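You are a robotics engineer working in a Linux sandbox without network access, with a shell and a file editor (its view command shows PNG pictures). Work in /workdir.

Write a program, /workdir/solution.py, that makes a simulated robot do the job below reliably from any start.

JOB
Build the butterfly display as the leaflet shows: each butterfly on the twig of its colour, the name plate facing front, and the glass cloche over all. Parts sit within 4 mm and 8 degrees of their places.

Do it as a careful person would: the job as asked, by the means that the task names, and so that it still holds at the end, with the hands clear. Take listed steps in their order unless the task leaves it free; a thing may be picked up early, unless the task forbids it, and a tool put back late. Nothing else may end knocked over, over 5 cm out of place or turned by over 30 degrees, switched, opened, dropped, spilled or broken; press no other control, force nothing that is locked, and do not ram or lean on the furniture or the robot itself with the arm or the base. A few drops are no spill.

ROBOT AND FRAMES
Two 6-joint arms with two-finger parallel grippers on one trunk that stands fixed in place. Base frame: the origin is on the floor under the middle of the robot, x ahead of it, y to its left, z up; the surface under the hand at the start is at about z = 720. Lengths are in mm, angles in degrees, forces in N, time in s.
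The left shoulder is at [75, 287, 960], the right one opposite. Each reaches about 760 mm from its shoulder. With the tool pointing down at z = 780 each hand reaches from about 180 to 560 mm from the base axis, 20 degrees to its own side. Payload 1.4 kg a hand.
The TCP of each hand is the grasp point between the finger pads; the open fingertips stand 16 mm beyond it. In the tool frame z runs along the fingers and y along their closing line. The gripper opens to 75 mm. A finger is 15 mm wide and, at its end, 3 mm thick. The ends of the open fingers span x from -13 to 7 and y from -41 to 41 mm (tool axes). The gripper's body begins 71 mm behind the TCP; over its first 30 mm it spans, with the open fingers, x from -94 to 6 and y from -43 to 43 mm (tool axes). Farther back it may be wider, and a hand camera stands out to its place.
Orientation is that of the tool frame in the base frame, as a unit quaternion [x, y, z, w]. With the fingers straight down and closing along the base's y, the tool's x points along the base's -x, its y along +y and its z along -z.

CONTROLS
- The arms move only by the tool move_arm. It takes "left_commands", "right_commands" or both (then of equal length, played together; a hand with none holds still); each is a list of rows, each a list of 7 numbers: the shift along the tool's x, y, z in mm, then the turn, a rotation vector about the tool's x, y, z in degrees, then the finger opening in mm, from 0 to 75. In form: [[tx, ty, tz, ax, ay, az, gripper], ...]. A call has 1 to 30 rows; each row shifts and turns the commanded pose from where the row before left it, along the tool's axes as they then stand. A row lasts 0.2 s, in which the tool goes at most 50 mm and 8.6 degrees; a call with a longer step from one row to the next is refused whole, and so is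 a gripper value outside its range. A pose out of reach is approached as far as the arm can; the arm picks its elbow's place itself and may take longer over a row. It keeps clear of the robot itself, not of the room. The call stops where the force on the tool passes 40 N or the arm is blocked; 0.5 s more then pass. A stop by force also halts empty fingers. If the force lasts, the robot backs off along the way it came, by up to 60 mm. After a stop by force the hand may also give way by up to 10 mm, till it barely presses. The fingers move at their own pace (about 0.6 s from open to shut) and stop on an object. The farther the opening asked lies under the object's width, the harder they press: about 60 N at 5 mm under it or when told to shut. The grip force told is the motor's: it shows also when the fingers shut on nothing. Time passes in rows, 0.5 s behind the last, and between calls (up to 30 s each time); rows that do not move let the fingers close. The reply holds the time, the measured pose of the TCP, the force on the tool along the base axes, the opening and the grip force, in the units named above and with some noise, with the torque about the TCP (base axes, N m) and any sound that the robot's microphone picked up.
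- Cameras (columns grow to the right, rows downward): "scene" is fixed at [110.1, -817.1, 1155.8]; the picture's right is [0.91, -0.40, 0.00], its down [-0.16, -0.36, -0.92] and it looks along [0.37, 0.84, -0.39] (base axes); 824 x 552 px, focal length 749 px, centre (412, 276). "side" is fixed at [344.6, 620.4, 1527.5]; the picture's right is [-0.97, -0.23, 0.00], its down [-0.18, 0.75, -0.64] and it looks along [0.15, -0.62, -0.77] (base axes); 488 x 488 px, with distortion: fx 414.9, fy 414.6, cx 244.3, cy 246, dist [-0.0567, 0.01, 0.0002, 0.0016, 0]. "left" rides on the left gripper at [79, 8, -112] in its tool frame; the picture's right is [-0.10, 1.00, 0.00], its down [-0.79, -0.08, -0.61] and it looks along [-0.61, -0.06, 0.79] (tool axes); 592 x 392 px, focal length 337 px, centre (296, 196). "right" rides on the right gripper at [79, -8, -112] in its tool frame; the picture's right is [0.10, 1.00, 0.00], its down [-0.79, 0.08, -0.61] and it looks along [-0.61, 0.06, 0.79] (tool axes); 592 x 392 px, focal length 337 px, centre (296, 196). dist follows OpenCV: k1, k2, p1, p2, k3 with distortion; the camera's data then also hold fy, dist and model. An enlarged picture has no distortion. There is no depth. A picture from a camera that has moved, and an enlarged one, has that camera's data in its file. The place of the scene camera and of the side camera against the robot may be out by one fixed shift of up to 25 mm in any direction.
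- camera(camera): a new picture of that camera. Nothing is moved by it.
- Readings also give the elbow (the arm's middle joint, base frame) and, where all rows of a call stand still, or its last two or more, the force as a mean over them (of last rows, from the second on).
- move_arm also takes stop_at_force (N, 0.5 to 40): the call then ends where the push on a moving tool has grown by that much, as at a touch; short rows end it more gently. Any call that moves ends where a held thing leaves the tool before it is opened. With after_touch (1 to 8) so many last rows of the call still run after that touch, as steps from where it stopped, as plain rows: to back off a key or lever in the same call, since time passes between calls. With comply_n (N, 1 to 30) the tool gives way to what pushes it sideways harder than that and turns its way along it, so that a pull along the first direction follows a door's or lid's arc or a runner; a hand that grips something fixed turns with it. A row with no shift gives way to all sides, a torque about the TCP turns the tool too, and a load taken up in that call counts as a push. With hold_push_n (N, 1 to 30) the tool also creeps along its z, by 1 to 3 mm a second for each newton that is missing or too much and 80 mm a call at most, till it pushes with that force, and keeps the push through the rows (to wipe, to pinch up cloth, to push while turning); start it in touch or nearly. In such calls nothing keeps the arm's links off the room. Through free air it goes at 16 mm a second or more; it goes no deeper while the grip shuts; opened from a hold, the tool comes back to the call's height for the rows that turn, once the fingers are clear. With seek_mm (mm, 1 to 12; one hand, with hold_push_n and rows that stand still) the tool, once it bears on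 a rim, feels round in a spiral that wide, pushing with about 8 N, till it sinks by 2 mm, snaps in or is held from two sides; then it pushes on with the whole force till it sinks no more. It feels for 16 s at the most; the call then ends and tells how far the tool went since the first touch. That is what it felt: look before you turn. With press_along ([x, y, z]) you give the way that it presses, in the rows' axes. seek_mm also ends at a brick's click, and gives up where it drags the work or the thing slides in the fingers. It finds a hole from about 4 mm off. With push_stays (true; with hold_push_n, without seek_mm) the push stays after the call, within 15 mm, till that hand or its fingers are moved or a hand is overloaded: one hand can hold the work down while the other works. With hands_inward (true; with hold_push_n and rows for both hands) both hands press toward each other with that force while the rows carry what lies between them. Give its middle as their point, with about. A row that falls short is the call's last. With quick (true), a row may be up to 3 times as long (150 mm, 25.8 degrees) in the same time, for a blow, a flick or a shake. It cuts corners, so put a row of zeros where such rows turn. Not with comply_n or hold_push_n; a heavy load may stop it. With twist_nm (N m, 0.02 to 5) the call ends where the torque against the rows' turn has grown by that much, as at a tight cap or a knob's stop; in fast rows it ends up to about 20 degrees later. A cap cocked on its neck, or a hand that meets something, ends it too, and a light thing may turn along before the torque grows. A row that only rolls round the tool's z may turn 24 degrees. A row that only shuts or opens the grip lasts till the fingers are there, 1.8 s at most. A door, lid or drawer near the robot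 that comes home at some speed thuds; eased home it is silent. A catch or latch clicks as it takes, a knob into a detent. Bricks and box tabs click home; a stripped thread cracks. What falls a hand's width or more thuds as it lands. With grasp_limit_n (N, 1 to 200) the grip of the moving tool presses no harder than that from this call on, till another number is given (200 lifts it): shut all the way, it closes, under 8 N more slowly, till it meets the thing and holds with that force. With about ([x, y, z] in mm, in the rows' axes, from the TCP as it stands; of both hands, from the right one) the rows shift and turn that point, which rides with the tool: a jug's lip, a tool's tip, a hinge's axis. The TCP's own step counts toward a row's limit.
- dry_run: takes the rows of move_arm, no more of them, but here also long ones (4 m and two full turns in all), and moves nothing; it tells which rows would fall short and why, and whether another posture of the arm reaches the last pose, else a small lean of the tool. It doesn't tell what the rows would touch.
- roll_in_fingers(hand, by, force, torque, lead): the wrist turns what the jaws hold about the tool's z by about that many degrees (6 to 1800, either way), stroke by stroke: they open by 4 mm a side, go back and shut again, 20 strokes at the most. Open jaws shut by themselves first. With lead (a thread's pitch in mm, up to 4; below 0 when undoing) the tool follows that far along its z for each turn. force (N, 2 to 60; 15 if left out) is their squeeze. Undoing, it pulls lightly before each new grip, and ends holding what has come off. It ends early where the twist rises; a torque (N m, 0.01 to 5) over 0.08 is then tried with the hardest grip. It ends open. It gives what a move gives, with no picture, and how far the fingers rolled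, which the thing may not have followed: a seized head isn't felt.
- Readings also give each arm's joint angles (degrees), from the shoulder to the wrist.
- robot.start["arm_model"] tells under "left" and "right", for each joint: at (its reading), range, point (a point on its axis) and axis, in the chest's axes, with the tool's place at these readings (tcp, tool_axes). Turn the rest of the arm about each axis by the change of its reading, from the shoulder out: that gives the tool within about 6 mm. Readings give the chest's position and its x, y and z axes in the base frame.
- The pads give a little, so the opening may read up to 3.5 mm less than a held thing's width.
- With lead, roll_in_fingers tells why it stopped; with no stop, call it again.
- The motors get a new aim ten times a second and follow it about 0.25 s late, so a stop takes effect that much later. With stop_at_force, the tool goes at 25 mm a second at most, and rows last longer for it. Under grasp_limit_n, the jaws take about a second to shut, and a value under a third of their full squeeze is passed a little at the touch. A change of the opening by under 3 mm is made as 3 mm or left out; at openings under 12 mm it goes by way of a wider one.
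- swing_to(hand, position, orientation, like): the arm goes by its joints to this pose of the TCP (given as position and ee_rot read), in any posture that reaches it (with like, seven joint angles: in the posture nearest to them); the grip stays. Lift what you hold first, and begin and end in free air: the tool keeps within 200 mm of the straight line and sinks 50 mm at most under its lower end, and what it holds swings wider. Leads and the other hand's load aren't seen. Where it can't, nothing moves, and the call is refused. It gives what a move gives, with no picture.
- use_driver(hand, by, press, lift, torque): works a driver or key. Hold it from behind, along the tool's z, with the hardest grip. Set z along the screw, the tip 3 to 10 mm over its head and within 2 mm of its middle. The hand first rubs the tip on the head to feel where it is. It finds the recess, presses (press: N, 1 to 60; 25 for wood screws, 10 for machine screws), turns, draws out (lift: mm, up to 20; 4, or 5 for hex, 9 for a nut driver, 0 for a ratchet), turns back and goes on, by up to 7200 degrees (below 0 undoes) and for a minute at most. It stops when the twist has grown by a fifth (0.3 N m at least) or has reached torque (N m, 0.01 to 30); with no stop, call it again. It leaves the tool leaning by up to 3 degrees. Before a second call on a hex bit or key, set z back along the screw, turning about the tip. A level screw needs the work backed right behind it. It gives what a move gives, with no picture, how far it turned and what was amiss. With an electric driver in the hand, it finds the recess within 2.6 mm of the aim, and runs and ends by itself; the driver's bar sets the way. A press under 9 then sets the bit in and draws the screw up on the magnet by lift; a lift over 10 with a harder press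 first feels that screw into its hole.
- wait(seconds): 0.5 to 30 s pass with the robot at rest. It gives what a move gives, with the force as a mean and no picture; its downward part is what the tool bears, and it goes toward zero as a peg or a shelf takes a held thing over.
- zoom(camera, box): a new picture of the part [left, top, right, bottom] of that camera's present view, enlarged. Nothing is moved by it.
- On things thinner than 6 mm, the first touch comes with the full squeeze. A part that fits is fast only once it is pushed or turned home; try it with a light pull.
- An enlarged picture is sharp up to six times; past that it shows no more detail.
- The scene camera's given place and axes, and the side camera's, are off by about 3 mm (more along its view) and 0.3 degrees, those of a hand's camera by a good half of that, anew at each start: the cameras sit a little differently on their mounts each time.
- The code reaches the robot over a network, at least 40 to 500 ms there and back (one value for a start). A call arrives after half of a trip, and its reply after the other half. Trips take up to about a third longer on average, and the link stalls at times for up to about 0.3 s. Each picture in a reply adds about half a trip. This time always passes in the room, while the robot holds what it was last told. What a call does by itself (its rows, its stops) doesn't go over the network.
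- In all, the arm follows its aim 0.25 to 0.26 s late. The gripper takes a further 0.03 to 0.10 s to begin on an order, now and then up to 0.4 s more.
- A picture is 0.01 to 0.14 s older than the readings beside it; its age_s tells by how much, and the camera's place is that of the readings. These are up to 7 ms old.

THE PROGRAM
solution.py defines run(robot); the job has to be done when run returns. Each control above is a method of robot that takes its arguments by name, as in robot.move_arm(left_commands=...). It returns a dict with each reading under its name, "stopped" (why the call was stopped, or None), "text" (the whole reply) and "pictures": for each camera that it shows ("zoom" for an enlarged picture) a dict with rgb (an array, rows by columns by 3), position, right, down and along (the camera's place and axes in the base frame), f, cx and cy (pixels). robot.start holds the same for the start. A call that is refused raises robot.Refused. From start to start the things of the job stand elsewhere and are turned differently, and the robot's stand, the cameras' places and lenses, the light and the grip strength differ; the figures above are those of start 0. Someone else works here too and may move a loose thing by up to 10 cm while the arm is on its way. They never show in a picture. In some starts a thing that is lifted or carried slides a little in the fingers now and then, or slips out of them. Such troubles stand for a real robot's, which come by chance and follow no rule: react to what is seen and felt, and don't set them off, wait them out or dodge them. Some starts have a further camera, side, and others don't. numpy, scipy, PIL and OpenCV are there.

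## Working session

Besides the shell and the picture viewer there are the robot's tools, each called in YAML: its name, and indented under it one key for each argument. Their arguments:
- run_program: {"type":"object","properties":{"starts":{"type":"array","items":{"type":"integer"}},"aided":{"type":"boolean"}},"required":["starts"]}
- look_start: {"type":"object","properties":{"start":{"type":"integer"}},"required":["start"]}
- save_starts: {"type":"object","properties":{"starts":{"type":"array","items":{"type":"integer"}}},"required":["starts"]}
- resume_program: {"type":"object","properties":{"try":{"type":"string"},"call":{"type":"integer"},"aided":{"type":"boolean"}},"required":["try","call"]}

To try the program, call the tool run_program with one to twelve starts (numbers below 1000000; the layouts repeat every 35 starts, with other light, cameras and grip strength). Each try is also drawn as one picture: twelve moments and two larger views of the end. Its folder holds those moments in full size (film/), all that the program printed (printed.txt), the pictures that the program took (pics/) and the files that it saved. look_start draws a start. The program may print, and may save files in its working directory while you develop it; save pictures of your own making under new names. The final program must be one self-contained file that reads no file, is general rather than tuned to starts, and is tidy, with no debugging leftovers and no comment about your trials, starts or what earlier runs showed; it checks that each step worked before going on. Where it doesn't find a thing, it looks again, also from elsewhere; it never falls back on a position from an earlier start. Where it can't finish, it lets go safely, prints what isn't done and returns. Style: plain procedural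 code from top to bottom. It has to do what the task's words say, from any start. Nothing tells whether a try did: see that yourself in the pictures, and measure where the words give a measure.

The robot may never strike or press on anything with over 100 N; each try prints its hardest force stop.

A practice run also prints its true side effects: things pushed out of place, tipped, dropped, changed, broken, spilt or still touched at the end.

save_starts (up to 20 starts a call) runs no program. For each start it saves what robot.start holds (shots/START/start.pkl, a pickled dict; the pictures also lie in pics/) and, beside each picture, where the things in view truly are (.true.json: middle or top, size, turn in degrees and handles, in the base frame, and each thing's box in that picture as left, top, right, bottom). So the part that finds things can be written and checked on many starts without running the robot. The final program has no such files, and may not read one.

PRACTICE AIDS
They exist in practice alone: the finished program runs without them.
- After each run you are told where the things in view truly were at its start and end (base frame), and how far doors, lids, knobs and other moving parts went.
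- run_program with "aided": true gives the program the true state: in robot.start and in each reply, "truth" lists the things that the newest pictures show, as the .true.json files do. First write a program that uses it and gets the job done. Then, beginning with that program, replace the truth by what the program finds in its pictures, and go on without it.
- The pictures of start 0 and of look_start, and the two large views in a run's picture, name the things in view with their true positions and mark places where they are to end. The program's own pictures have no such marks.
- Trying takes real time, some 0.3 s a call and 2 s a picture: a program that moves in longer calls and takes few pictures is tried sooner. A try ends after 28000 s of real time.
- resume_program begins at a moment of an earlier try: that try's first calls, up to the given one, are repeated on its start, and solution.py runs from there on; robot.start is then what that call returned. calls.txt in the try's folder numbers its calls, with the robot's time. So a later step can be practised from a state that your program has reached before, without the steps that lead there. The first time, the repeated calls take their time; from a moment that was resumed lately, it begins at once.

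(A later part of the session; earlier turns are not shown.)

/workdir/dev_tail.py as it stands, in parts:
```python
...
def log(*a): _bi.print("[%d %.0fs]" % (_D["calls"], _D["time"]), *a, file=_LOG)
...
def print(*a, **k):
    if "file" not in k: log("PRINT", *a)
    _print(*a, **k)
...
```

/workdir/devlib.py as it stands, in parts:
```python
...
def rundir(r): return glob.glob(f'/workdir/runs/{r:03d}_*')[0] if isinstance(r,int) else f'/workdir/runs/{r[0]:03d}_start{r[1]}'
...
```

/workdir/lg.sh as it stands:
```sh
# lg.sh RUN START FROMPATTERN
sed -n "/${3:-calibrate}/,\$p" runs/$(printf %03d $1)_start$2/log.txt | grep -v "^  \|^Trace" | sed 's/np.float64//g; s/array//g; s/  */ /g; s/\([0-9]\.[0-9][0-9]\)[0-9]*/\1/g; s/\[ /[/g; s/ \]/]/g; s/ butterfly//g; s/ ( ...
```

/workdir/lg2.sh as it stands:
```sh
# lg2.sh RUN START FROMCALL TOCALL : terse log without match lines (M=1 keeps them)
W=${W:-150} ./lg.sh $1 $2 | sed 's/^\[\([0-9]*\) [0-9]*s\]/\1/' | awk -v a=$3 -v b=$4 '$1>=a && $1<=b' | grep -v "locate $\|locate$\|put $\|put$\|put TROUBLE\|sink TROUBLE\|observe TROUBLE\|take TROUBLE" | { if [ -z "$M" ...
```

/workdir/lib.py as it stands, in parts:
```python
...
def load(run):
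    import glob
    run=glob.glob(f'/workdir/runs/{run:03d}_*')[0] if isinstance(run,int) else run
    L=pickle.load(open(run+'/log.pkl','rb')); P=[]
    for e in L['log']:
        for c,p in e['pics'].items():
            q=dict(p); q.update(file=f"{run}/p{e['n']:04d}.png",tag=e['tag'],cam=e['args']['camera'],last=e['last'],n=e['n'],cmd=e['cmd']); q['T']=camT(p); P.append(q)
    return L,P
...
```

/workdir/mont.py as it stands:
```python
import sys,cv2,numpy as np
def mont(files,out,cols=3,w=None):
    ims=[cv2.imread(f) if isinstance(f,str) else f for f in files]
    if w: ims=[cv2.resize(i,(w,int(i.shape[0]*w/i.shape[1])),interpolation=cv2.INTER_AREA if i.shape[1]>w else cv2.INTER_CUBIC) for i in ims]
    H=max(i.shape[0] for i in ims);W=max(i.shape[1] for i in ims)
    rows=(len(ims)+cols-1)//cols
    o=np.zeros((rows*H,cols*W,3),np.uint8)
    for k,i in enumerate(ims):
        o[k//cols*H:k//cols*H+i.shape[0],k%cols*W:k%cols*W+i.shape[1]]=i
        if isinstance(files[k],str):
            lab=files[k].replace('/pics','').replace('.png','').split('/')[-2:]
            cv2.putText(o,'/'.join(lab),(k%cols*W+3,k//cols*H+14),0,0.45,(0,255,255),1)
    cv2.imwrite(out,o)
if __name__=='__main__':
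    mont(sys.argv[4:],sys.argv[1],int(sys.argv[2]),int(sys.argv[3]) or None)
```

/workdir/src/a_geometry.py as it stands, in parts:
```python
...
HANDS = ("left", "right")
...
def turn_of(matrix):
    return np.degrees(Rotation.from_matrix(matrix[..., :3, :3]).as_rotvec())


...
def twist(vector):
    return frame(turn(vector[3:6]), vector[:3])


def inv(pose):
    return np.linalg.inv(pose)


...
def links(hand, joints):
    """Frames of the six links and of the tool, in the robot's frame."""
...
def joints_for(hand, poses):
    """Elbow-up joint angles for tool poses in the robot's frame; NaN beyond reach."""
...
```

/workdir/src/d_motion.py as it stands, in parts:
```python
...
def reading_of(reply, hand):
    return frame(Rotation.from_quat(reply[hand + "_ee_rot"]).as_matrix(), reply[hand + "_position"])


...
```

```bash
cd /workdir && ./lg2.sh 20 7 862 975 | cut -c1-130; python3 sk.py 20 7 940 972
```

```text
862 follow_base [0. 0. 0. 0. 0. 0.] fit [0.1 0.3 0. 0. 0. -0.1] s0.89
862 #277 base s0.89 yaw 0.0
862 is_seated snail True [-0.8 -0.8 0.8 -4.9 5.6 33.8]
862 #279 base s0.90 yaw 0.0
862 is_seated toadstool True [-1.7 0.1 -1.6 1.3 4.1 -1.5]
862 #281 base s0.87 yaw 0.0
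862 is_seated name plate True [0.5 -0.5 -1.1 -0.6 -0.1 0.2]
862 #283 lower branch s0.83 yaw -0.7
862 is_seated blue True [1.3 -0.1 0.4 2.8 -0. -1.8]
862 #285 lower branch s0.83 yaw -0.8
862 is_seated white True [0.2 -0.7 0. -3.9 -1.7 -1.7]
862 #287 lower branch s0.83 yaw -0.8
862 is_seated green True [0.7 -0.6 0.6 -1.2 0.2 0.7]
862 #289 lower branch s0.83 yaw -0.8
862 is_seated orange True [-0. -0.3 0.3 0.6 3.6 0.5]
862 #291 base s0.86 yaw 0.0
862 is_seated fir cone True [1.2 -1.6 -0.8 -2.4 -3.5 -2.4]
862 #293 upper branch s0.81 yaw -0.8
862 is_seated pink True [0.2 -1. 0.2 -2.5 -2.5 3.1]
862 #295 upper branch s0.81 yaw -0.8
862 is_seated yellow True [-0.1 -0.4 0. 3. 0.7 -1.8]
862 #297 upper branch s0.83 yaw -0.8
862 is_seated purple True [0.4 -0.5 0. 1.2 1.9 2.1]
862 #299 upper branch s0.83 yaw -0.8
862 is_seated teal True [0.5 -0.5 0. -3. -4.1 3.7]
862 #301 upper branch s0.83 yaw -0.8
862 is_seated red True [-0.1 0. 0.1 3.3 -0.8 -1.3]
862 review
862 ===== cloche
869 guesses cloche [0.71] (([58., 349., 70.]), 'tilt 0')
869 is_seated cloche False [58. 349.1 -24.1 0.2 0.1 0.]
869 plan cloche merit -3 left [2 -5 201] y-70 p75
887 take width 25.1
896 #306 base s0.70 yaw 0.0
896 off [2.7 -4. 183.8 -1.1 -0.6 0.]
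902 #308 base s0.66 yaw 0.0
902 off [1.5 -1.7 185.8 -0.4 -0.2 0.3]
913 #314 base s0.74 yaw 0.0
913 off [-0.8 -0.4 147.7 -0.5 0.3 0.2]
926 #316 base s0.84 yaw 0.0
926 off [1.3 0.9 101.2 -0.3 -0.4 0.4]
936 #318 base s0.56 yaw 0.0
936 off [-0.4 0.3 56.3 0.2 -0.3 0.3]
944 #320 base s0.63 yaw 0.0
944 off [-1.5 1.2 57.9 0.9 -0.2 -0.2]
955 #322 base s0.46 yaw 0.0
955 off [0.7 0.5 23.8 -0.3 -0.2 -0.1]
963 #324 base s0.53 yaw 0.0
963 off [0.5 -1.1 4.3 0. -0.3 -0.2]
970 #326 base s0.56 yaw 0.0
970 off [2.8 -4.1 3.5 -0.1 -0.3 -0.2]
971 PRINT cloche: it does not go in; trying again
973 plan cloche merit 1 left [3 -6 202] y-70 p73
940 l cloch 1 cmd [-9.7 13.1 61.1] at [-1.2  1.2 58.2] lag [ 0.22 -3.42  4.5  -1.2  -0.19  0.19] F [ 3 -2 -4] t0.5
945 l cloch 1 cmd [-7.2 13.1 51.2] at [ 2.3 -0.5 54.4] lag [ 0.32 -3.03  5.07 -1.79 -0.32  0.24] F [ 2 -2 -3] t0.4
946 l cloch 1 cmd [-7.9 14.6 46.2] at [ 0.7  1.3 48.4] lag [ 0.34 -3.1   5.17 -2.04 -0.32  0.29] F [ 1  0 -4] t0.2
947 l cloch 1 cmd [-7.3 14.7 34.1] at [ 3.8  0.3 36.3] lag [ 0.24 -3.55  5.93 -2.35 -0.23  0.25] F [ 0  0 -2] t0.2
948 l cloch 1 cmd [-9.1 15.6 33.8] at [ 1.8  1.3 33.6] lag [ 0.24 -3.81  5.84 -2.14 -0.23  0.28] F [ 1 -2 -4] t0.0
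949 l cloch 1 cmd [-9.8 15.3 35.7] at [ 1.7  1.3 33.5] lag [ 0.15 -3.99  5.61 -1.74 -0.16  0.25] F [-1  0 -5] t0.0
950 l cloch 1 cmd [-10.6  14.8  26.5] at [ 3.1 -1.2 30.8] lag [ 0.1  -3.69  6.45 -2.45 -0.06  0.23] F [-1  0 -4] t0.4
951 l cloch 1 cmd [-13.1  16.2  21.2] at [ 0.7  0.2 24.3] lag [ 0.06 -3.9   6.7  -2.72  0.1   0.14] F [ 0  0 -4] t0.2
956 l cloch 2 cmd [-13.9  15.9  11.4] at [ 0.4 -0.2 14.1] lag [ 0.03 -3.93  6.76 -2.74  0.13  0.13] F [ 0  0 -4] t0.4
957 l cloch 1 cmd [-14.4  16.    9.1] at [-0.1  0.3 10.9] lag [-0.01 -3.93  6.55 -2.53  0.16  0.11] F [-3  3 -4] t0.4
958 l cloch 2 cmd [-14.7  15.7   1.5] at [ 0.6 -1.1  5.4] lag [ 0.07 -3.83  6.93 -2.9  -0.1   0.16] F [ 0  1 -4] t0.5
959 l cloch 1 cmd [-15.4  16.5  -0.4] at [ 0.3 -0.9  3.3] lag [ 0.05 -3.9   6.84 -2.6   0.05  0.09] F [ 0  0 -4] t0.7
964 l cloch 1 cmd [-16.1  17.2  -3.6] at [ 0.8 -1.3  3.1] lag [ 0.13 -3.71  7.22 -3.   -0.15  0.1 ] F [-3  3 -3] t0.8
965 l cloch 1 cmd [-17.1  17.9  -6. ] at [ 1.9 -3.   3. ] lag [ 0.17 -3.54  6.78 -1.92 -0.19  0.06] F [ 0  1 -6] t1.0
966 l cloch 1 cmd [ 0.5 -1.4  1.2] at [ 2.7 -3.9  3.2] lag [-0.04 -0.17  0.38  0.22  0.16 -0.03] F [-1  2 -7] t0.8
971 l cloch 6 cmd [-14.4  16.    9.1] at [-7.3 10.2  7.8] lag [ 0.05 -1.03  0.17  1.98 -0.16 -0.25] F [ 2 -3 -5] t1.7
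972 l cloch 3 cmd [-14.7  16.2  25.1] at [-11.5  19.   15.3] lag [-0.11 -0.77 -1.25  1.92 -0.13 -0.69] F [ 3 -4 -6] t0.9
```

```bash
cd /workdir && ./lg2.sh 20 2 1076 1200 | cut -c1-130; python3 sk.py 20 2 1140 1185
```

```text
1076 #386 upper branch s0.82 yaw 1.5
1076 is_seated purple True [-0.3 0.2 0.2 -3. 0.8 -2.]
1076 ===== cloche
1082 is_seated cloche False [56.9 349.3 -25.3 -0.2 0.3 0.]
1082 plan cloche merit -3 left [2 -4 201] y-60 p75
1100 take width 25.8
1109 #391 base s0.62 yaw 0.0
1109 off [1.5 -1.4 184. -0.4 -0.6 -0.2]
1117 #397 base s0.56 yaw 0.0
1117 off [0.4 0.2 186.7 -0.4 -0.2 -0.1]
1127 #403 base s0.68 yaw 0.0
1127 off [1.1 -2.1 148.6 -0.9 0.1 -0.]
1135 #409 base s0.70 yaw 0.0
1135 off [-0.9 -0.6 149.1 -0.5 0.3 -0.1]
1146 #415 base s0.77 yaw 0.0
1146 off [2. 1.2 103.6 0.3 -1.1 0.]
1155 #417 base s0.72 yaw 0.0
1155 off [-0.1 -1.2 59.7 0.1 0.4 -0.2]
1164 #419 base s0.53 yaw 0.0
1164 off [1.1 0.7 23.3 -0.1 0.2 -0.2]
1175 #421 base s0.57 yaw 0.0
1175 off [0.2 -0.4 5.3 0.6 0.3 -0.1]
1182 #423 base s0.55 yaw 0.0
1182 off [3.2 -3.1 4.2 0. -0.5 0.1]
1183 PRINT cloche: it does not go in; trying again
1185 plan cloche merit 1 left [4 -7 202] y-60 p73
1194 #425 base s0.68 yaw 0.0
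1194 off [4.4 -8.1 176.1 -2.7 -0.6 -0.5]
1140 l cloch 1 cmd [ -1.3   4.5 108.3] at [  3.3   0.7 109.4] lag [-0.13 -1.85  3.16 -1.65  0.05  0.37] F [ 4 -3 -2] t0.9
1141 l cloch 1 cmd [ -3.    5.  104.1] at [  3.6   0.5 106.2] lag [-0.25 -1.75  2.88 -1.03  0.32  0.25] F [ 0  2 -2] t0.6
1142 l cloch 1 cmd [ -6.    4.7 102.2] at [  1.7   0.  103.9] lag [-0.23 -2.13  3.46 -1.41  0.2   0.19] F [ 8 -5 -3] t0.4
1147 l cloch 1 cmd [-8.8  2.9 88.4] at [-1.7 -1.2 90.3] lag [-0.12 -2.18  3.88 -2.12  0.19 -0.11] F [ 1  0 -3] t0.2
1148 l cloch 1 cmd [-7.4  3.9 87.7] at [-0.9 -2.2 89.6] lag [ 0.01 -2.17  3.7  -1.7  -0.01  0.21] F [ 7 -5 -2] t0.1
1149 l cloch 1 cmd [-6.8  5.6 87.5] at [ 0.4 -0.8 89.2] lag [ 0.09 -2.32  3.9  -1.77 -0.16  0.17] F [-1  1 -4] t0.1
1150 l cloch 1 cmd [-7.5  6.6 73.1] at [ 0.6 -0.7 75.4] lag [ 0.11 -2.47  4.29 -2.   -0.19  0.17] F [-2  2 -4] t0.1
1151 l cloch 1 cmd [-8.4  7.5 57.9] at [ 0.7 -0.8 59.9] lag [ 0.04 -2.81  4.81 -2.23 -0.02  0.23] F [ 3 -2 -3] t0.0
1156 l cloch 1 cmd [-10.3   8.   46. ] at [ 0.6 -1.4 48.8] lag [ 0.12 -2.99  5.29 -2.45 -0.22  0.18] F [ 0 -1 -4] t0.4
1157 l cloch 1 cmd [-10.8   9.2  45.3] at [ 0.1 -0.9 47.5] lag [ 0.1  -3.13  5.27 -2.26 -0.12  0.26] F [ 0 -1 -4] t0.4
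1158 l cloch 1 cmd [-11.2  10.2  34.2] at [ 0.  -0.9 35.2] lag [ 0.2  -3.35  5.46 -2.27 -0.26  0.31] F [ 0 -1 -2] t0.5
1159 l cloch 1 cmd [-11.7  11.   23.3] at [ 0.7 -1.2 26.5] lag [ 0.24 -3.3   5.85 -2.55 -0.31  0.3 ] F [ 0 -1 -3] t0.3
1160 l cloch 1 cmd [-12.6  11.9  21.3] at [ 0.8 -0.5 24.2] lag [ 0.17 -3.39  5.82 -2.32 -0.26  0.36] F [ 3 -2 -3] t0.3
1165 l cloch 2 cmd [-12.   14.2  11.7] at [ 1.1  1.  14.8] lag [ 0.2  -3.45  6.13 -2.67 -0.12  0.34] F [ 6 -3 -4] t0.3
1166 l cloch 1 cmd [-12.9  13.5   8.9] at [ 1.1  1.8 11.6] lag [ 0.01 -3.49  6.2  -2.82  0.07  0.2 ] F [-5  5 -5] t0.3
1167 l cloch 1 cmd [-13.4  12.5   8.5] at [ 1.4  1.3 12. ] lag [-0.13 -3.43  6.28 -2.91  0.24  0.12] F [ 0  0 -4] t0.2
1168 l cloch 1 cmd [-14.3  11.8   7.8] at [ 0.9  1.  11.8] lag [-0.2  -3.39  6.36 -3.04  0.3   0.09] F [ 0  0 -4] t0.2
1169 l cloch 1 cmd [-15.1  11.1   7.1] at [ 1.   0.2 11.5] lag [-0.15 -3.39  6.39 -3.02  0.13  0.02] F [ 0  1 -4] t0.1
1170 l cloch 1 cmd [-15.8  11.    6.7] at [ 0.1 -0.3 10.2] lag [-0.11 -3.47  6.26 -2.75  0.03  0.12] F [ 0  0 -4] t0.1
1171 l cloch 2 cmd [-16.1  11.4  -0.2] at [-0.  -0.2  3.7] lag [-0.09 -3.52  6.63 -3.2   0.09  0.03] F [ 0  0 -4] t0.2
1176 l cloch 1 cmd [-16.7  11.3  -3.8] at [ 1.8 -1.7  2.9] lag [-0.1  -3.34  6.63 -2.83 -0.02  0.08] F [ 1  1 -2] t0.3
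1177 l cloch 1 cmd [-18.3  12.8  -6.1] at [ 2.9 -3.2  3.1] lag [-0.07 -3.48  6.99 -2.5  -0.01  0.2 ] F [ 1  0 -3] t0.8
1178 l cloch 1 cmd [ 1.3 -1.1  1.2] at [ 3.3 -2.7  2.9] lag [ 0.05  0.06 -0.16  0.63 -0.17  0.04] F [-1  1 -4] t0.8
1183 l cloch 5 cmd [-17.2   9.5   6.7] at [-6.3  6.7  6.8] lag [-0.06 -0.84  0.14  1.96 -0.37 -0.6 ] F [ 5 -5 -6] t1.6
1184 l cloch 3 cmd [-17.4   9.6  22.7] at [-13.2  14.7  12.4] lag [-0.11 -0.67 -1.44  1.97 -0.43 -0.98] F [ 1  0 -6] t1.0
1185 l cloch 2 cmd [-10.5   2.3  40.4] at [-19.7  10.9  21.4] lag [ 0.08 -0.44 -2.36  0.97 -0.42 -0.09] F [-2  2 -7] t0.6
```

```bash
cd /workdir && cat > lag.py <<'EOF'
exec(open('/workdir/devlib.py').read())
r=tuple(map(int,sys.argv[1:3])); a,b=map(int,sys.argv[3:5]); hand=sys.argv[5]
L=pickle.load(open(rundir(r)+'/log.pkl','rb'))
cmd=None
for call,h,k,rep,c in L['moves']:
    if h!=hand: continue
    if cmd is None: cmd=c.copy(); 
    else:
        for row in k[h+'_commands']: cmd=cmd@twist(np.array(row[:6]))
    if len(k[h+'_commands'])==30 and call<20: pass
    R=reading_of(rep,h)
    if call<20: cmd=c.copy()
    if a<=call<=b: print(call,len(k[h+'_commands']),'pure',(cmd[:3,3]-R[:3,3]).round(1),turn_of(cmd@inv(R)).round(1),'mine',(c[:3,3]-R[:3,3]).round(1),turn_of(c@inv(R)).round(1),rep['stopped'],[l for l in rep['text'].split('\n') if 'reach' in l or 'short' in l])
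EOF
python3 lag.py 20 7 872 990 left | cut -c1-200
```

```text
872 1 pure [ 0.5  2.2 -1.6] [-0.2  0.2  0.1] mine [ 0.5  2.2 -1.6] [-0.2  0.2  0.1] None []
874 1 pure [0.3 0.1 0.7] [0. 0. 0.] mine [0.3 0.1 0.7] [0. 0. 0.] None []
875 1 pure [-0.6 -0.4  1.7] [ 0.1 -0.1  0.1] mine [-0.6 -0.4  1.7] [ 0.1 -0.1  0.1] None []
877 1 pure [-1.2 -0.1  1. ] [ 0.1 -0.   0.2] mine [-1.2 -0.1  1. ] [ 0.1 -0.   0.2] None []
878 1 pure [-1.5  0.  -1.6] [-0.   0.2  0.2] mine [-1.5  0.  -1.6] [-0.   0.2  0.2] None []
879 1 pure [-1.5 -0.3 -2.8] [0.  0.3 0.2] mine [-1.5 -0.3 -2.8] [0.  0.3 0.2] None []
880 1 pure [-1.5 -0.  -3. ] [-0.   0.2  0.2] mine [-1.5 -0.  -3. ] [-0.   0.2  0.2] None []
881 2 pure [-2.2 -0.6 -3. ] [0.  0.3 0.2] mine [-2.2 -0.6 -3. ] [0.  0.3 0.2] None []
882 3 pure [ 1.1 -0.8 12. ] [-1.2 -0.4 -0.2] mine [ 1.1 -0.8 12. ] [-1.2 -0.4 -0.2] None []
883 4 pure [ 5.5 -5.2 26.6] [-2.2 -4.8 -2. ] mine [ 5.5 -5.2 26.6] [-2.2 -4.8 -2. ] None []
884 4 pure [ 1.1 -6.  30.3] [-2.5 -5.7 -2.4] mine [ 0.3 -2.7  3.3] [-0.3 -0.9 -0.4] None []
885 4 pure [ 0.5 -4.8 30.4] [-2.4 -5.5 -3. ] mine [ 3.4 -3.2  3.5] [-0.2 -0.6 -0.9] None []
886 3 pure [-0.3 -5.1 27.2] [-2.2 -5.1 -2.6] mine [ 6.  -5.1  0.2] [-0.1 -0.3 -0.5] None []
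887 2 pure [-1.5 -6.2 26.4] [-2.  -4.7 -2.2] mine [ 6.5 -6.8 -0.8] [ 0.1  0.1 -0.2] None []
888 24 pure [ 5.2 -7.2 51.7] [-7.4 -6.4 -0.5] mine [ 27.  -10.9  16.9] [-5.1 -1.7  1.7] None []
890 2 pure [ 1.8 -6.2 57.8] [-7.8 -6.6 -0.7] mine [-1.6 -0.9  1.9] [-0.5 -0.2 -0.1] None []
891 1 pure [ 1.1 -5.5 56.6] [-7.4 -6.8 -0.7] mine [-2.  -0.3  0.5] [-0.  -0.3 -0.2] None []
892 1 pure [ 1.5 -4.2 57.5] [-7.4 -6.8 -0.7] mine [-1.7  1.1  1.6] [-0.  -0.3 -0.2] None []
897 1 pure [ 2.8 -4.8 56.8] [-7.2 -6.7 -0.7] mine [-0.3  0.3  1. ] [ 0.2 -0.3 -0.2] None []
898 1 pure [ 2.2 -4.8 56.5] [-7.1 -6.6 -0.8] mine [-0.9  0.4  0.6] [ 0.2 -0.2 -0.3] None []
903 1 pure [-0.4 -5.1 58.3] [-7.4 -6.8 -0.8] mine [-5.   1.6  2.5] [-0.  -0.4 -0.4] None []
904 1 pure [-0.2 -3.4 60.7] [-7.5 -6.9 -0.7] mine [-4.6  3.1  5.3] [-0.2 -0.5 -0.2] None []
905 1 pure [ 1.  -3.7 60.6] [-7.4 -6.8 -0.6] mine [-3.2  2.6  5.3] [ 0.  -0.4 -0.1] None []
906 1 pure [ 2.9 -4.5 60.6] [-7.5 -7.  -0.8] mine [-2.5  3.1  5.1] [-0.2 -0.5 -0.3] None []
907 1 pure [ 3.6 -6.3 59. ] [-7.5 -7.  -0.8] mine [-3.1  2.9  3.1] [-0.2 -0.5 -0.3] None []
908 1 pure [ 3.4 -5.7 57.6] [-7.5 -6.8 -0.8] mine [-3.4  3.7  1.7] [-0.1 -0.4 -0.3] None []
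909 1 pure [ 3.8 -5.4 59.9] [-7.5 -7.  -0.9] mine [-3.3  4.2  4.2] [-0.1 -0.5 -0.4] None []
914 1 pure [ 5.2 -6.1 57.6] [-7.4 -6.9 -0.9] mine [-3.2  5.1  1.6] [-0.1 -0.4 -0.4] None []
915 1 pure [ 5.  -5.2 57.7] [-7.3 -6.8 -0.9] mine [-3.7  6.3  1.9] [ 0.  -0.3 -0.4] None []
916 1 pure [ 4.  -5.2 59.6] [-7.4 -6.9 -0.5] mine [-4.8  6.3  4. ] [-0.  -0.4 -0. ] None []
917 1 pure [ 5.4 -7.1 58. ] [-7.4 -6.9 -0.5] mine [-4.8  6.2  2.3] [-0.1 -0.5  0. ] None []
918 1 pure [ 5.9 -7.3 57. ] [-7.4 -6.9 -0.5] mine [-4.5  6.2  1.2] [-0.  -0.4 -0. ] None []
919 1 pure [ 6.3 -6.8 55.9] [-7.3 -6.8 -0.3] mine [-4.2  6.8  0.1] [ 0.  -0.4  0.2] None []
920 1 pure [ 7.4 -8.  53.4] [-7.2 -6.7 -0.3] mine [-5.   7.7 -2.5] [ 0.1 -0.2  0.2] None []
921 1 pure [ 6.6 -8.2 52.7] [-6.8 -6.5 -0.6] mine [-6.   7.7 -3.2] [ 0.6 -0.  -0.1] None []
922 1 pure [ 5.6 -8.  55.1] [-7.  -6.7 -0.7] mine [-7.2  8.1 -0.6] [ 0.3 -0.2 -0.2] None []
927 1 pure [ 6.7 -8.9 53.6] [-7.1 -6.5 -0.8] mine [-7.4  8.7 -2.2] [ 0.3 -0.1 -0.3] None []
928 1 pure [ 7.2 -9.  53.8] [-7.1 -6.5 -0.8] mine [-7.   8.8 -1.9] [ 0.3 -0.1 -0.3] None []
929 1 pure [ 7.4 -9.7 54.5] [-7.1 -6.6 -0.8] mine [-8.5 10.  -1.4] [ 0.2 -0.2 -0.3] None []
930 1 pure [  8.1 -10.   53.5] [-7.1 -6.6 -0.8] mine [-9.3 11.6 -2.3] [ 0.2 -0.1 -0.3] None []
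931 1 pure [ 7.4 -9.2 52.9] [-7.  -6.5 -0.9] mine [-10.1  12.4  -2.7] [ 0.3 -0.1 -0.4] None []
932 1 pure [ 6.8 -9.  54.4] [-7.1 -6.6 -0.9] mine [-10.9  12.7  -1. ] [ 0.3 -0.1 -0.4] None []
937 1 pure [ 7.4 -9.3 59.8] [-7.3 -6.8 -0.8] mine [-9.8 12.   4.3] [ 0.  -0.3 -0.3] None []
938 1 pure [ 7.  -8.7 57.6] [-7.3 -6.5 -0.7] mine [-9.9 12.2  2. ] [ 0.1 -0.1 -0.2] None []
939 1 pure [ 7.  -8.3 55.9] [-7.2 -6.5 -0.5] mine [-10.1  12.7   0.4] [ 0.1 -0.1  0. ] None []
940 1 pure [ 7.9 -9.1 58. ] [-7.4 -6.6 -0.5] mine [-9.3 12.2  2.5] [-0.1 -0.2 -0. ] None []
945 1 pure [ 9.  -9.6 52.1] [-7.2 -6.4 -0.6] mine [-9.4 13.  -3.5] [ 0.2  0.  -0.1] None []
946 1 pure [  9.7 -10.   52.8] [-7.3 -6.6 -0.5] mine [-9.2 13.2 -2.6] [ 0.  -0.2 -0. ] None []
947 1 pure [  8.7 -10.3  53.2] [-7.3 -6.6 -0.6] mine [-11.6  14.4  -2.5] [ 0.1 -0.1 -0.1] None []
948 1 pure [  8.5 -10.2  55.2] [-7.4 -6.7 -0.6] mine [-11.9  14.6  -0.1] [-0.  -0.3 -0.1] None []
949 1 pure [  7.8 -10.3  57.1] [-7.4 -6.7 -0.6] mine [-12.4  14.2   1.8] [-0.  -0.3 -0.1] None []
950 1 pure [  7.5 -10.5  50.8] [-7.1 -6.4 -0.5] mine [-13.7  15.2  -4.6] [ 0.3  0.  -0. ] None []
951 1 pure [  7.7 -10.7  51.5] [-7.2 -6.5 -0.4] mine [-14.1  15.7  -3.5] [ 0.1 -0.1  0.1] None []
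956 2 pure [  8.2 -11.8  52. ] [-7.2 -6.5 -0.4] mine [-14.6  15.9  -3.1] [ 0.1 -0.1  0.1] None []
957 1 pure [  8.5 -12.5  52.9] [-7.2 -6.5 -0.4] mine [-14.6  15.4  -2.2] [ 0.1 -0.1  0.1] None []
958 2 pure [  8.7 -12.6  50.9] [-7.2 -6.4 -0.6] mine [-15.2  16.3  -4.3] [ 0.2  0.  -0.1] None []
959 1 pure [  8.9 -12.5  51.1] [-7.1 -6.3 -0.4] mine [-15.3  16.6  -4. ] [0.3 0.1 0.1] None []
964 1 pure [  8.7 -12.1  47.9] [-7.  -6.1 -0.6] mine [-15.9  17.4  -7.1] [ 0.4  0.3 -0. ] None []
965 1 pure [  8.9 -11.9  46. ] [-6.4 -5.5 -0.5] mine [-15.8  17.9  -9.2] [ 0.9  0.9 -0. ] None []
966 1 pure [  7.8 -10.7  43.9] [-6.1 -5.2 -0.4] mine [-1.3  1.4 -2. ] [0.3 0.3 0.1] None []
971 6 pure [ 5.2 -7.9 43.9] [-5.7 -4.5 -0.6] mine [-3.5  3.4  1.4] [ 0.7  1.  -0. ] None []
972 3 pure [  6.1 -11.2  52.1] [-6.8 -4.9 -0.6] mine [-1.1 -1.7  9.8] [-0.3  0.6 -0. ] None []
973 2 pure [  9.3 -12.   61.1] [-7.7 -6.7 -0.7] mine [ 3.6 -4.2 18.2] [-1.2 -1.2 -0.2] None []
974 10 pure [ 2.7 -5.5 62.3] [-8.  -6.8  0.3] mine [ 11.4 -14.4  18.8] [-1.5 -1.3  0.8] None []
976 2 pure [ 4.  -5.1 56.6] [-7.8 -6.3 -0.2] mine [ 3.3 -2.  -8.8] [ 0.2  0.6 -0.4] None []
977 1 pure [ 5.1 -6.1 56.3] [-8.  -6.5 -0.3] mine [ 3.6 -2.1 -9.4] [-0.   0.3 -0.5] None []
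978 1 pure [ 5.7 -6.5 58.3] [-8.1 -6.6 -0.2] mine [ 4.  -2.3 -7.8] [-0.2  0.2 -0.5] None []
983 2 pure [ 4.3 -6.2 55.3] [-7.6 -6.3 -0.4] mine [  2.9  -2.3 -11.4] [ 0.4  0.5 -0.7] None []
984 1 pure [ 3.1 -4.6 58.5] [-7.8 -6.5 -0.4] mine [ 1.3 -0.3 -7.8] [ 0.2  0.4 -0.7] None []
985 1 pure [ 3.  -3.9 58.9] [-7.8 -6.4 -0.3] mine [ 1.5  0.1 -7. ] [ 0.1  0.5 -0.6] None []
986 1 pure [ 2.8 -3.5 59.4] [-7.8 -6.4 -0.4] mine [ 1.5  0.3 -6.4] [ 0.1  0.4 -0.6] None []
```

```bash
cd /workdir && cat > lag2.py <<'EOF'
exec(open('/workdir/devlib.py').read())
for d in sorted(glob.glob('/workdir/runs/0[12]*_start*')):
    try: L=pickle.load(open(d+'/log.pkl','rb'))
    except Exception as e: continue
    if not isinstance(L,dict) or not L.get('moves') or len(L['moves'][0])<5: continue
    for hand in HANDS:
        prev=None; show_=0
        for call,h,k,rep,c in L['moves']:
            if h!=hand: continue
            R=reading_of(rep,h); odd=[l for l in rep['text'].split('\n') if 'reach' in l or 'short' in l]
            if prev is not None:
                for row in k[h+'_commands']: prev=prev@twist(np.array(row[:6]))
            if rep['stopped'] or odd:
                show_=3; prev=c.copy()
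            if show_:
                show_-=1
                print(d[-11:],call,h[0],len(k[h+'_commands']),'pure',(prev[:3,3]-R[:3,3]).round(1),turn_of(prev@inv(R)).round(1),'mine',(c[:3,3]-R[:3,3]).round(1),turn_of(c@inv(R)).round(1),str(rep['stopped'])[:30],str(odd)[:110])
EOF
python3 lag2.py | cut -c1-260 | head -70
```

```text
/014_start0 202 r 9 pure [ 0.8 18.4  0.8] [-0.5 -2.2 -9.4] mine [ 0.8 18.4  0.8] [-0.5 -2.2 -9.4] None ['right hand out of reach, approached as far as the arm can: row 8 (row 8: the arm would meet the other arm; s
/014_start0 204 r 16 pure [101.2 -18.2 -89. ] [-16.8  23.2  98.9] mine [101.2 -18.2 -89. ] [-16.8  23.2  98.9] None ['right hand out of reach, approached as far as the arm can: row 3 (row 3: the arm would meet the other arm; s
/014_start0 205 r 25 pure [  -4.2   56.1 -125.8] [-17.   23.2  99.1] mine [-0.2  0.7 -1.7] [-0.2  0.1  0.2] None []
/014_start0 207 r 2 pure [  -3.5   42.4 -123.5] [-17.1  23.2  98.9] mine [-1.6 -1.3 -2.5] [-0.2  0.2 -0. ] None []
/017_start0 1109 r 19 pure [-32.   85.1 -71.6] [-20.8   9.5 -93.3] mine [-32.   85.1 -71.6] [-20.8   9.5 -93.3] stopped in row 6 (right hand): []
/017_start0 1110 r 6 pure [-149.   223.6  -24.6] [-18.6   6.2 -92.2] mine [ 4.2 12.1  7.1] [ 3.5 -0.8  1.1] None []
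/017_start0 1112 r 9 pure [-17.6 125.1 -59. ] [-18.6   6.4 -92.1] mine [ 1.9 11.3 12.5] [ 3.4 -0.8  1.2] None []
/017_start0 1227 r 10 pure [-11.1  -5.9 -19.3] [-2.7 -5.9  8.3] mine [-11.1  -5.9 -19.3] [-2.7 -5.9  8.3] None ["right hand out of reach, approached as far as the arm can: row 9 (row 9: the arm would meet the robot's body
/017_start0 1229 r 12 pure [-2.2  4.2 -4.2] [-2.7 -5.7  8.4] mine [ 1.1 -2.8  3.2] [0.  0.2 0.1] None []
/017_start0 1243 r 9 pure [24.8 17.9 12.1] [-2.5 -6.   7.9] mine [ 2.7 -1.9  1.9] [ 0.2 -0.  -0.4] None []
/017_start0 1479 r 10 pure [-13.6  -6.6 -13.8] [-2.8 -6.2  8.5] mine [-13.6  -6.6 -13.8] [-2.8 -6.2  8.5] None ["right hand out of reach, approached as far as the arm can: row 9 (row 9: the arm would meet the robot's body
/017_start0 1481 r 12 pure [-2.3  3.4 -0.5] [-2.9 -6.   8.1] mine [ 3.8 -3.2  1.3] [-0.1  0.2 -0.3] None []
/017_start0 1495 r 9 pure [22.4 18.2 16.7] [-2.8 -6.3  8.1] mine [ 2.5 -1.6  0.4] [-0.  -0.1 -0.4] None []
/017_start0 1541 r 10 pure [-10.4  -7.2 -17.5] [-3.  -6.9  8.4] mine [-10.4  -7.2 -17.5] [-3.  -6.9  8.4] None ["right hand out of reach, approached as far as the arm can: row 9 (row 9: the arm would meet the robot's body
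/017_start0 1543 r 12 pure [-1.4  6.4 -3.4] [-2.7 -6.5  8.8] mine [1.3 0.1 0.3] [0.4 0.3 0.3] None []
/017_start0 1557 r 9 pure [24.2 16.6 15.5] [-2.6 -6.9  8.5] mine [ 0.7 -2.6 -0.8] [ 0.4 -0.   0.1] None []
/017_start0 1627 r 10 pure [-13.2  -2.3 -16.7] [-2.4 -5.4  6.8] mine [-13.2  -2.3 -16.7] [-2.4 -5.4  6.8] None ["right hand out of reach, approached as far as the arm can: row 9 (row 9: the arm would meet the robot's body
/017_start0 1629 r 11 pure [-4.5  5.1 -3.9] [-2.6 -5.6  6.7] mine [ 2.7 -3.   2.4] [-0.2 -0.2 -0.1] None []
/017_start0 1643 r 9 pure [18.3 15.6  8.6] [-2.5 -5.6  6.8] mine [ 4.1 -2.7 -0.7] [-0.1 -0.1  0. ] None []
017_start18 1613 r 1 pure [  4.6   3.4 -26. ] [ 0.6 -1.1  1.4] mine [  4.6   3.4 -26. ] [ 0.6 -1.1  1.4] stopped in row 1 (right hand): []
017_start18 1614 r 2 pure [  0.   -0.  -47.6] [-0.3 -0.   1.7] mine [ -5.   -3.8 -21.7] [-0.9  1.1  0.4] None []
017_start18 1615 r 1 pure [ -4.   -3.2 -67.5] [-0.9  0.8  2.2] mine [ -9.5  -7.1 -41.5] [-1.4  1.9  0.8] None []
017_start18 1619 r 1 pure [ -2.7  -2.6 -44.2] [-1.1  0.   0.3] mine [ -2.7  -2.6 -44.2] [-1.1  0.   0.3] stopped in row 1 (right hand): []
017_start18 1620 r 1 pure [ -7.5  -7.5 -65.3] [-2.   1.2  0.5] mine [ -4.8  -4.5 -21.1] [-0.9  1.2  0.2] None []
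017_start18 1621 r 1 pure [-12.8 -11.6 -84.8] [-2.8  2.1  0.7] mine [-10.1  -8.2 -40.8] [-1.7  2.1  0.4] None []
017_start18 1626 r 1 pure [ -5.8  -6.8 -40.6] [-4.1 -0.8  1.6] mine [ -5.8  -6.8 -40.6] [-4.1 -0.8  1.6] stopped in row 1 (right hand): []
017_start18 1627 r 2 pure [-11.8 -13.6 -63.4] [-5.9  0.1  1.3] mine [ -6.4  -5.  -23. ] [-1.8  1.  -0.3] None []
017_start18 1630 r 2 pure [-20.5 -21.9 -88.1] [-7.   1.8  1.1] mine [-15.6 -11.1 -48.1] [-2.9  2.7 -0.4] None []
017_start18 1632 r 1 pure [ -4.8  -4.3 -40.9] [-1.4  1.   0.7] mine [ -4.8  -4.3 -40.9] [-1.4  1.   0.7] stopped in row 1 (right hand): []
017_start18 1633 r 2 pure [ -9.7 -10.1 -63. ] [-2.7  2.   0.9] mine [ -4.5  -5.2 -22.2] [-1.3  1.   0.2] None []
017_start18 1636 r 2 pure [-18.  -16.1 -87.3] [-3.6  2.5  2.8] mine [-12.4 -10.6 -46.7] [-2.2  1.6  2.2] None []
017_start18 1638 r 1 pure [ -0.2  -6.9 -38.6] [-3.5 -1.1  1.6] mine [ -0.2  -6.9 -38.6] [-3.5 -1.1  1.6] stopped in row 1 (right hand): []
017_start18 1639 r 1 pure [  1.7 -11.3 -58.8] [-4.7 -1.6  1.5] mine [  1.4  -3.  -20.5] [-1.2 -0.5 -0.1] None []
017_start18 1640 r 2 pure [  1.4 -17.4 -86.9] [-6.1 -2.3  1.9] mine [  0.4  -7.2 -48.8] [-2.6 -1.2  0.4] None []
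017_start18 1641 r 1 pure [  9.3   1.  -28.2] [-1.  -3.3  0.9] mine [  9.3   1.  -28.2] [-1.  -3.3  0.9] stopped in row 1 (right hand): []
017_start18 1642 r 2 pure [  9.   -3.6 -52.8] [-2.4 -3.4  0.9] mine [ -1.9  -4.2 -25.2] [-1.3 -0.   0.1] None []
017_start18 1643 r 2 pure [  2.5  -4.7 -43. ] [-2.3 -1.8  1.2] mine [-6.5 -1.1  9.8] [0.1 1.5 0.3] None []
/019_start7 590 r 3 pure [  1.2 -11.5  19.6] [-2.   0.5 -0.6] mine [  1.2 -11.5  19.6] [-2.   0.5 -0.6] stopped in row 3 (right hand): []
/019_start7 593 r 6 pure [ 0.9 -9.3 24.3] [-1.6  0.5 -0.7] mine [ -3.7  10.3 -17.7] [ 3.3 -0.1  0.8] None []
/019_start7 594 r 2 pure [-0.8 -9.8 23.8] [-1.3  0.7 -0.7] mine [ -5.3   9.3 -18.3] [3.5 0.  0.8] None []
/019_start7 622 r 3 pure [ 2.1 -8.6 11.5] [-2.1 -0.3 -0.5] mine [ 2.1 -8.6 11.5] [-2.1 -0.3 -0.5] stopped in row 3 (right hand): []
/019_start7 625 r 4 pure [ 2.1 -6.6 16.9] [-1.7 -0.3 -0.5] mine [-5.1 10.8 -7.5] [2.9 0.5 0.8] None []
/019_start7 626 r 2 pure [ 1.9 -6.8 17.6] [-1.3 -0.5 -0.4] mine [-5.2 10.3 -7.1] [3.2 0.4 0.9] None []
/019_start7 635 r 3 pure [-4.5  2.2  8.8] [ 0.3 -1.   0. ] mine [-4.5  2.2  8.8] [ 0.3 -1.   0. ] stopped in row 3 (right hand): []
/019_start7 638 r 5 pure [-7.5  3.9 12.9] [ 0.8 -0.8  0.3] mine [ -4.4   9.  -14. ] [3.4 1.9 1. ] None []
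/019_start7 639 r 1 pure [-7.5  4.2 13.1] [ 1.  -0.5  0.1] mine [ -4.2   9.2 -13.7] [3.6 2.2 0.8] None []
/019_start7 654 r 3 pure [ 1.9 -3.6 21. ] [-0.5 -0.7 -0.3] mine [ 1.9 -3.6 21. ] [-0.5 -0.7 -0.3] stopped in row 3 (right hand): []
/019_start7 657 r 5 pure [ 1.9 -3.5 25.8] [-0.7 -1.  -0.2] mine [ -3.6   4.4 -12.5] [1.  0.1 0.4] None []
/019_start7 658 r 1 pure [ 1.  -3.1 25.6] [-0.6 -0.5  0. ] mine [ -4.5   4.7 -12.7] [1.1 0.5 0.6] None []
/020_start0 1203 l 1 pure [ 1.  -4.5  6.5] [-0.2 -0.6  1.6] mine [ 1.  -4.5  6.5] [-0.2 -0.6  1.6] None ['left hand out of reach, approached as far as the arm can: row 1 (row 1: joint 6 at its end (1 is at the shou
/020_start0 1204 l 1 pure [-0.5 -5.4  7.5] [-0.3 -0.6  2.1] mine [-0.5 -5.4  7.5] [-0.3 -0.6  2.1] None []
/020_start0 1205 l 1 pure [-0.4 -6.3  6.1] [-0.2 -0.4  2.1] mine [-0.4 -6.3  6.1] [-0.2 -0.4  2.1] None []
/020_start2 170 l 1 pure [  5.2  -5.3 -12.6] [-0.9 -1.3  0.3] mine [  5.2  -5.3 -12.6] [-0.9 -1.3  0.3] stopped in row 1 (left hand):  []
/020_start2 171 l 1 pure [  3.9  -6.  -14.2] [-1.1 -1.   0.3] mine [-1.5 -0.6 -1.8] [-0.1  0.3 -0. ] None []
/020_start2 172 l 1 pure [  1.6  -5.5 -16.9] [-1.1 -0.2  0.1] mine [-4.   0.1 -4.6] [-0.1  1.1 -0.2] None []
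/020_start7 1182 l 4 pure [-66.4  12.4 -26.9] [ 4.8 19.2 -1.6] mine [-66.4  12.4 -26.9] [ 4.8 19.2 -1.6] stopped in row 4 (left hand):  ['left hand out of reach, approached as far as the arm can: row 4 (row 4: joint 4 at its end (1 is at the shou
/020_start7 1183 l 2 pure [-58.8   9.7 -27.3] [ 4.4 17.5 -1.2] mine [ 7.6 -2.7 -0.4] [-0.4 -1.7  0.4] None []
/020_start7 1184 l 2 pure [-53.    8.4 -24.1] [ 4.2 16.8 -1.1] mine [ 8.9 -2.9  1.9] [-0.7 -2.4  0.5] None []
/020_start7 67 r 9 pure [ -5.8   1.7 -18.8] [-0.2  0.7  1.9] mine [ -5.8   1.7 -18.8] [-0.2  0.7  1.9] None ["right hand out of reach, approached as far as the arm can: row 9 (row 9: the arm would meet the robot's body
/020_start7 69 r 9 pure [ -9.3   0.6 -14.3] [-0.4  0.9  1.2] mine [ -9.3   0.6 -14.3] [-0.4  0.9  1.2] None []
/020_start7 71 r 7 pure [ -7.2   2.6 -18.7] [-0.3  0.7  1. ] mine [ -7.2   2.6 -18.7] [-0.3  0.7  1. ] None []
/020_start7 1094 r 11 pure [ 0.5  3.6 -4.5] [ 1.8 -0.6 -2.6] mine [ 0.5  3.6 -4.5] [ 1.8 -0.6 -2.6] None ["right hand out of reach, approached as far as the arm can: row 11 (row 11: the arm would meet the robot's bo
/020_start7 1099 r 10 pure [-4.  -7.6 -7.6] [ 2.1 -0.2 -2.6] mine [-4.  -7.6 -7.6] [ 2.1 -0.2 -2.6] None []
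/020_start7 1105 r 23 pure [ 4.1  5.1 -2.1] [ 1.9 -0.9 -2.7] mine [ 4.1  5.1 -2.1] [ 1.9 -0.9 -2.7] None []
/020_start7 1128 r 23 pure [ 36.3 -25.3 -85.2] [5.3 8.4 1.5] mine [ 36.3 -25.3 -85.2] [5.3 8.4 1.5] None ['right hand out of reach, approached as far as the arm can: row 17 (row 17: joint 4 at its end (1 is at the s
/020_start7 1135 r 12 pure [ 1.3  2.1 -8.5] [ 1.3 -1.8 -2.8] mine [ 1.3  2.1 -8.5] [ 1.3 -1.8 -2.8] None ["right hand out of reach, approached as far as the arm can: row 12 (row 12: the arm would meet the robot's bo
/020_start7 1140 r 10 pure [-2.2 -7.8 -6.1] [ 1.6 -1.6 -2.5] mine [-2.2 -7.8 -6.1] [ 1.6 -1.6 -2.5] None []
/020_start7 1145 r 27 pure [-229.   179.2  -86.2] [ 21.7  11.9 -87.8] mine [-229.   179.2  -86.2] [ 21.7  11.9 -87.8] None ['right hand out of reach, approached as far as the arm can: row 5 (row 5: joint 4 at its end (1 is at the sho
/020_start7 1151 r 11 pure [ 17.6 266.5 -20.3] [ 21.   11.1 -88.8] mine [ 2.8 -2.1 -6.5] [ 0.2 -1.  -0.8] None []
/020_start7 1160 r 16 pure [-272.4  147.6 -104.9] [ 21.4  11.3 -88.9] mine [ 1.  -5.5 -4.1] [ 0.3 -0.7 -0.9] None []
```

```bash
cd /workdir && cat > lag3.py <<'EOF'
exec(open('/workdir/devlib.py').read())
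def tq(hand,joints):
    frames=links(hand,joints); place=frames[6]@np.r_[0,0,9,1]; out=[]
    for joint,axis in enumerate((2,1,1,1,2,0)):
        arm,way=place-frames[joint][...,3],frames[joint][...,axis]
        out.append((arm[0]*way[1]-arm[1]*way[0])*0.00981)
    return np.array(out)
for r,a,b in (((20,7),884,958),((20,2),1097,1170)):
    L=pickle.load(open(rundir(r)+'/log.pkl','rb')); cmd=None; X=[];Y=[]
    for call,h,k,rep,c in L['moves']:
        if h!='left': continue
        if cmd is None or call<a-12: cmd=c.copy()
        else:
            for row in k[h+'_commands']: cmd=cmd@twist(np.array(row[:6]))
        if a<=call<=b:
            j=joints_for(h,reading_of(rep,h)); lag=joints_for(h,cmd)-j; X.append(tq(h,j)); Y.append(lag)
            if len(X)<8 or len(X)%6==0: print(call,j.round(0),'lag',lag.round(2),'tq/kg',X[-1].round(2))
    X,Y=np.array(X),np.array(Y); k=(X*Y).sum(0)/((X*X).sum(0)+1e-6); print(k,(Y-k*X).std(0))
EOF
python3 lag3.py
```

```text
884 [  5.  12. 103.  24. -67.  46.] lag [ 0.01 -2.11 -0.6  -3.46 -3.83 -0.77] tq/kg [0.   3.84 3.28 0.86 1.11 0.01]
885 [  5.  10.  98.  30. -67.  45.] lag [ 0.23 -1.06 -2.26 -1.26 -4.3   0.7 ] tq/kg [0.   3.81 3.38 0.91 1.08 0.  ]
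886 [  5.  11.  86.  43. -68.  47.] lag [ 0.09 -0.89 -1.95 -1.73 -3.79  0.35] tq/kg [0.   3.81 3.31 0.85 1.13 0.  ]
887 [  5.  12.  79.  48. -68.  47.] lag [-0.14 -1.13 -1.6  -2.26 -3.22 -0.52] tq/kg [ 0.    3.83  3.28  0.86  1.12 -0.  ]
888 [-47.  20.  72.  21. -21.  11.] lag [ 0.09 -1.68 -1.5  -6.64 -0.69 -0.16] tq/kg [ 0.    5.32  4.42  1.99  0.22 -0.01]
890 [-45.  24.  69.  16. -22.   9.] lag [-0.05 -1.71 -1.86 -6.93 -0.8  -0.69] tq/kg [ 0.    5.58  4.52  2.09  0.18 -0.01]
891 [-45.  25.  68.  16. -22.   8.] lag [-0.11 -1.76 -1.85 -6.46 -0.64 -0.23] tq/kg [ 0.    5.6   4.52  2.1   0.18 -0.01]
904 [-45.  25.  70.  15. -22.   9.] lag [-0.04 -2.67 -1.43 -6.18 -0.73 -0.16] tq/kg [ 0.    5.59  4.51  2.07  0.19 -0.01]
914 [-45.  24.  78.   7. -22.   9.] lag [ 0.25 -1.82 -1.98 -6.3  -1.15 -0.04] tq/kg [ 0.    5.6   4.54  2.07  0.19 -0.01]
920 [-45.  24.  85.   0. -22.   9.] lag [ 0.12 -1.61 -1.5  -6.81 -0.53 -0.25] tq/kg [ 0.    5.59  4.53  2.07  0.2  -0.01]
930 [-46.  26.  92.  -9. -21.   9.] lag [ 0.15 -1.66 -1.66 -6.35 -0.98  0.05] tq/kg [ 0.    5.62  4.47  2.07  0.19 -0.01]
940 [-46.  26.  93.  -9. -21.   9.] lag [ 0.16 -2.19 -1.64 -6.23 -0.77 -0.27] tq/kg [ 0.    5.6   4.45  2.06  0.19 -0.01]
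950 [-45.  28.  97. -16. -22.   9.] lag [-0.02 -1.79 -0.89 -6.97 -0.6  -0.3 ] tq/kg [ 0.    5.61  4.38  2.08  0.19 -0.01]
[ 0.   -0.34 -0.38 -3.08 -3.57 13.28] [0.11 0.29 0.4  0.48 0.25 0.25]
1097 [ 13.  21.  93.  15. -66.  38.] lag [ 0.24 -2.55 -1.   -2.89 -2.94  0.24] tq/kg [ 0.    4.46  3.52  1.09  0.92 -0.01]
1098 [ 13.  20.  85.  24. -66.  38.] lag [ 0.23 -2.42 -1.47 -2.16 -3.01  0.93] tq/kg [ 0.    4.45  3.57  1.09  0.91 -0.02]
1099 [ 13.  20.  75.  34. -66.  39.] lag [ 0.14 -1.82 -1.8  -1.94 -3.03  1.12] tq/kg [ 0.    4.44  3.55  1.1   0.91 -0.02]
1100 [ 13.  22.  67.  40. -66.  39.] lag [ 0.13 -1.53 -1.74 -1.85 -2.93  1.06] tq/kg [ 0.    4.46  3.49  1.11  0.91 -0.02]
1102 [-37.  20.  74.  15. -22.  10.] lag [ 0.02 -2.24 -0.97 -6.13 -0.45  0.51] tq/kg [ 0.    5.41  4.52  2.08  0.18 -0.02]
1104 [-35.  24.  67.  13. -22.   8.] lag [ 0.01 -2.46 -0.61 -6.87 -0.78  0.23] tq/kg [ 0.    5.64  4.58  2.16  0.15 -0.01]
1105 [-35.  25.  67.  13. -22.   8.] lag [ 0.01 -2.64 -0.44 -6.87 -0.65  0.2 ] tq/kg [ 0.    5.66  4.57  2.16  0.15 -0.01]
1118 [-35.  25.  70.  11. -22.   8.] lag [-0.06 -3.29 -0.46 -7.15 -0.57  0.09] tq/kg [ 0.    5.66  4.58  2.14  0.16 -0.01]
1128 [-36.  24.  74.   8. -22.   8.] lag [-0.23 -3.06 -0.88 -6.42 -0.34  0.51] tq/kg [ 0.    5.66  4.61  2.14  0.16 -0.01]
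1138 [-35.  24.  79.   3. -22.   8.] lag [ 0.13 -3.18 -0.49 -6.55 -0.61  0.58] tq/kg [ 0.    5.66  4.61  2.14  0.16 -0.01]
1148 [-36.  25.  87.  -6. -22.   8.] lag [ 0.06 -2.24 -0.89 -6.48 -0.55  0.46] tq/kg [ 0.    5.68  4.58  2.13  0.16 -0.01]
1158 [-35.  28.  95. -17. -22.   8.] lag [ 0.24 -2.45 -0.71 -6.47 -0.82  0.46] tq/kg [ 0.    5.69  4.47  2.13  0.17 -0.01]
1168 [-35.  30.  98. -22. -23.   8.] lag [-0.13 -2.1  -0.62 -6.79 -0.27  0.33] tq/kg [ 0.    5.68  4.39  2.13  0.17 -0.01]
[  0.    -0.47  -0.15  -3.1   -3.31 -32.4 ] [0.14 0.44 0.4  0.44 0.16 0.2 ]
```

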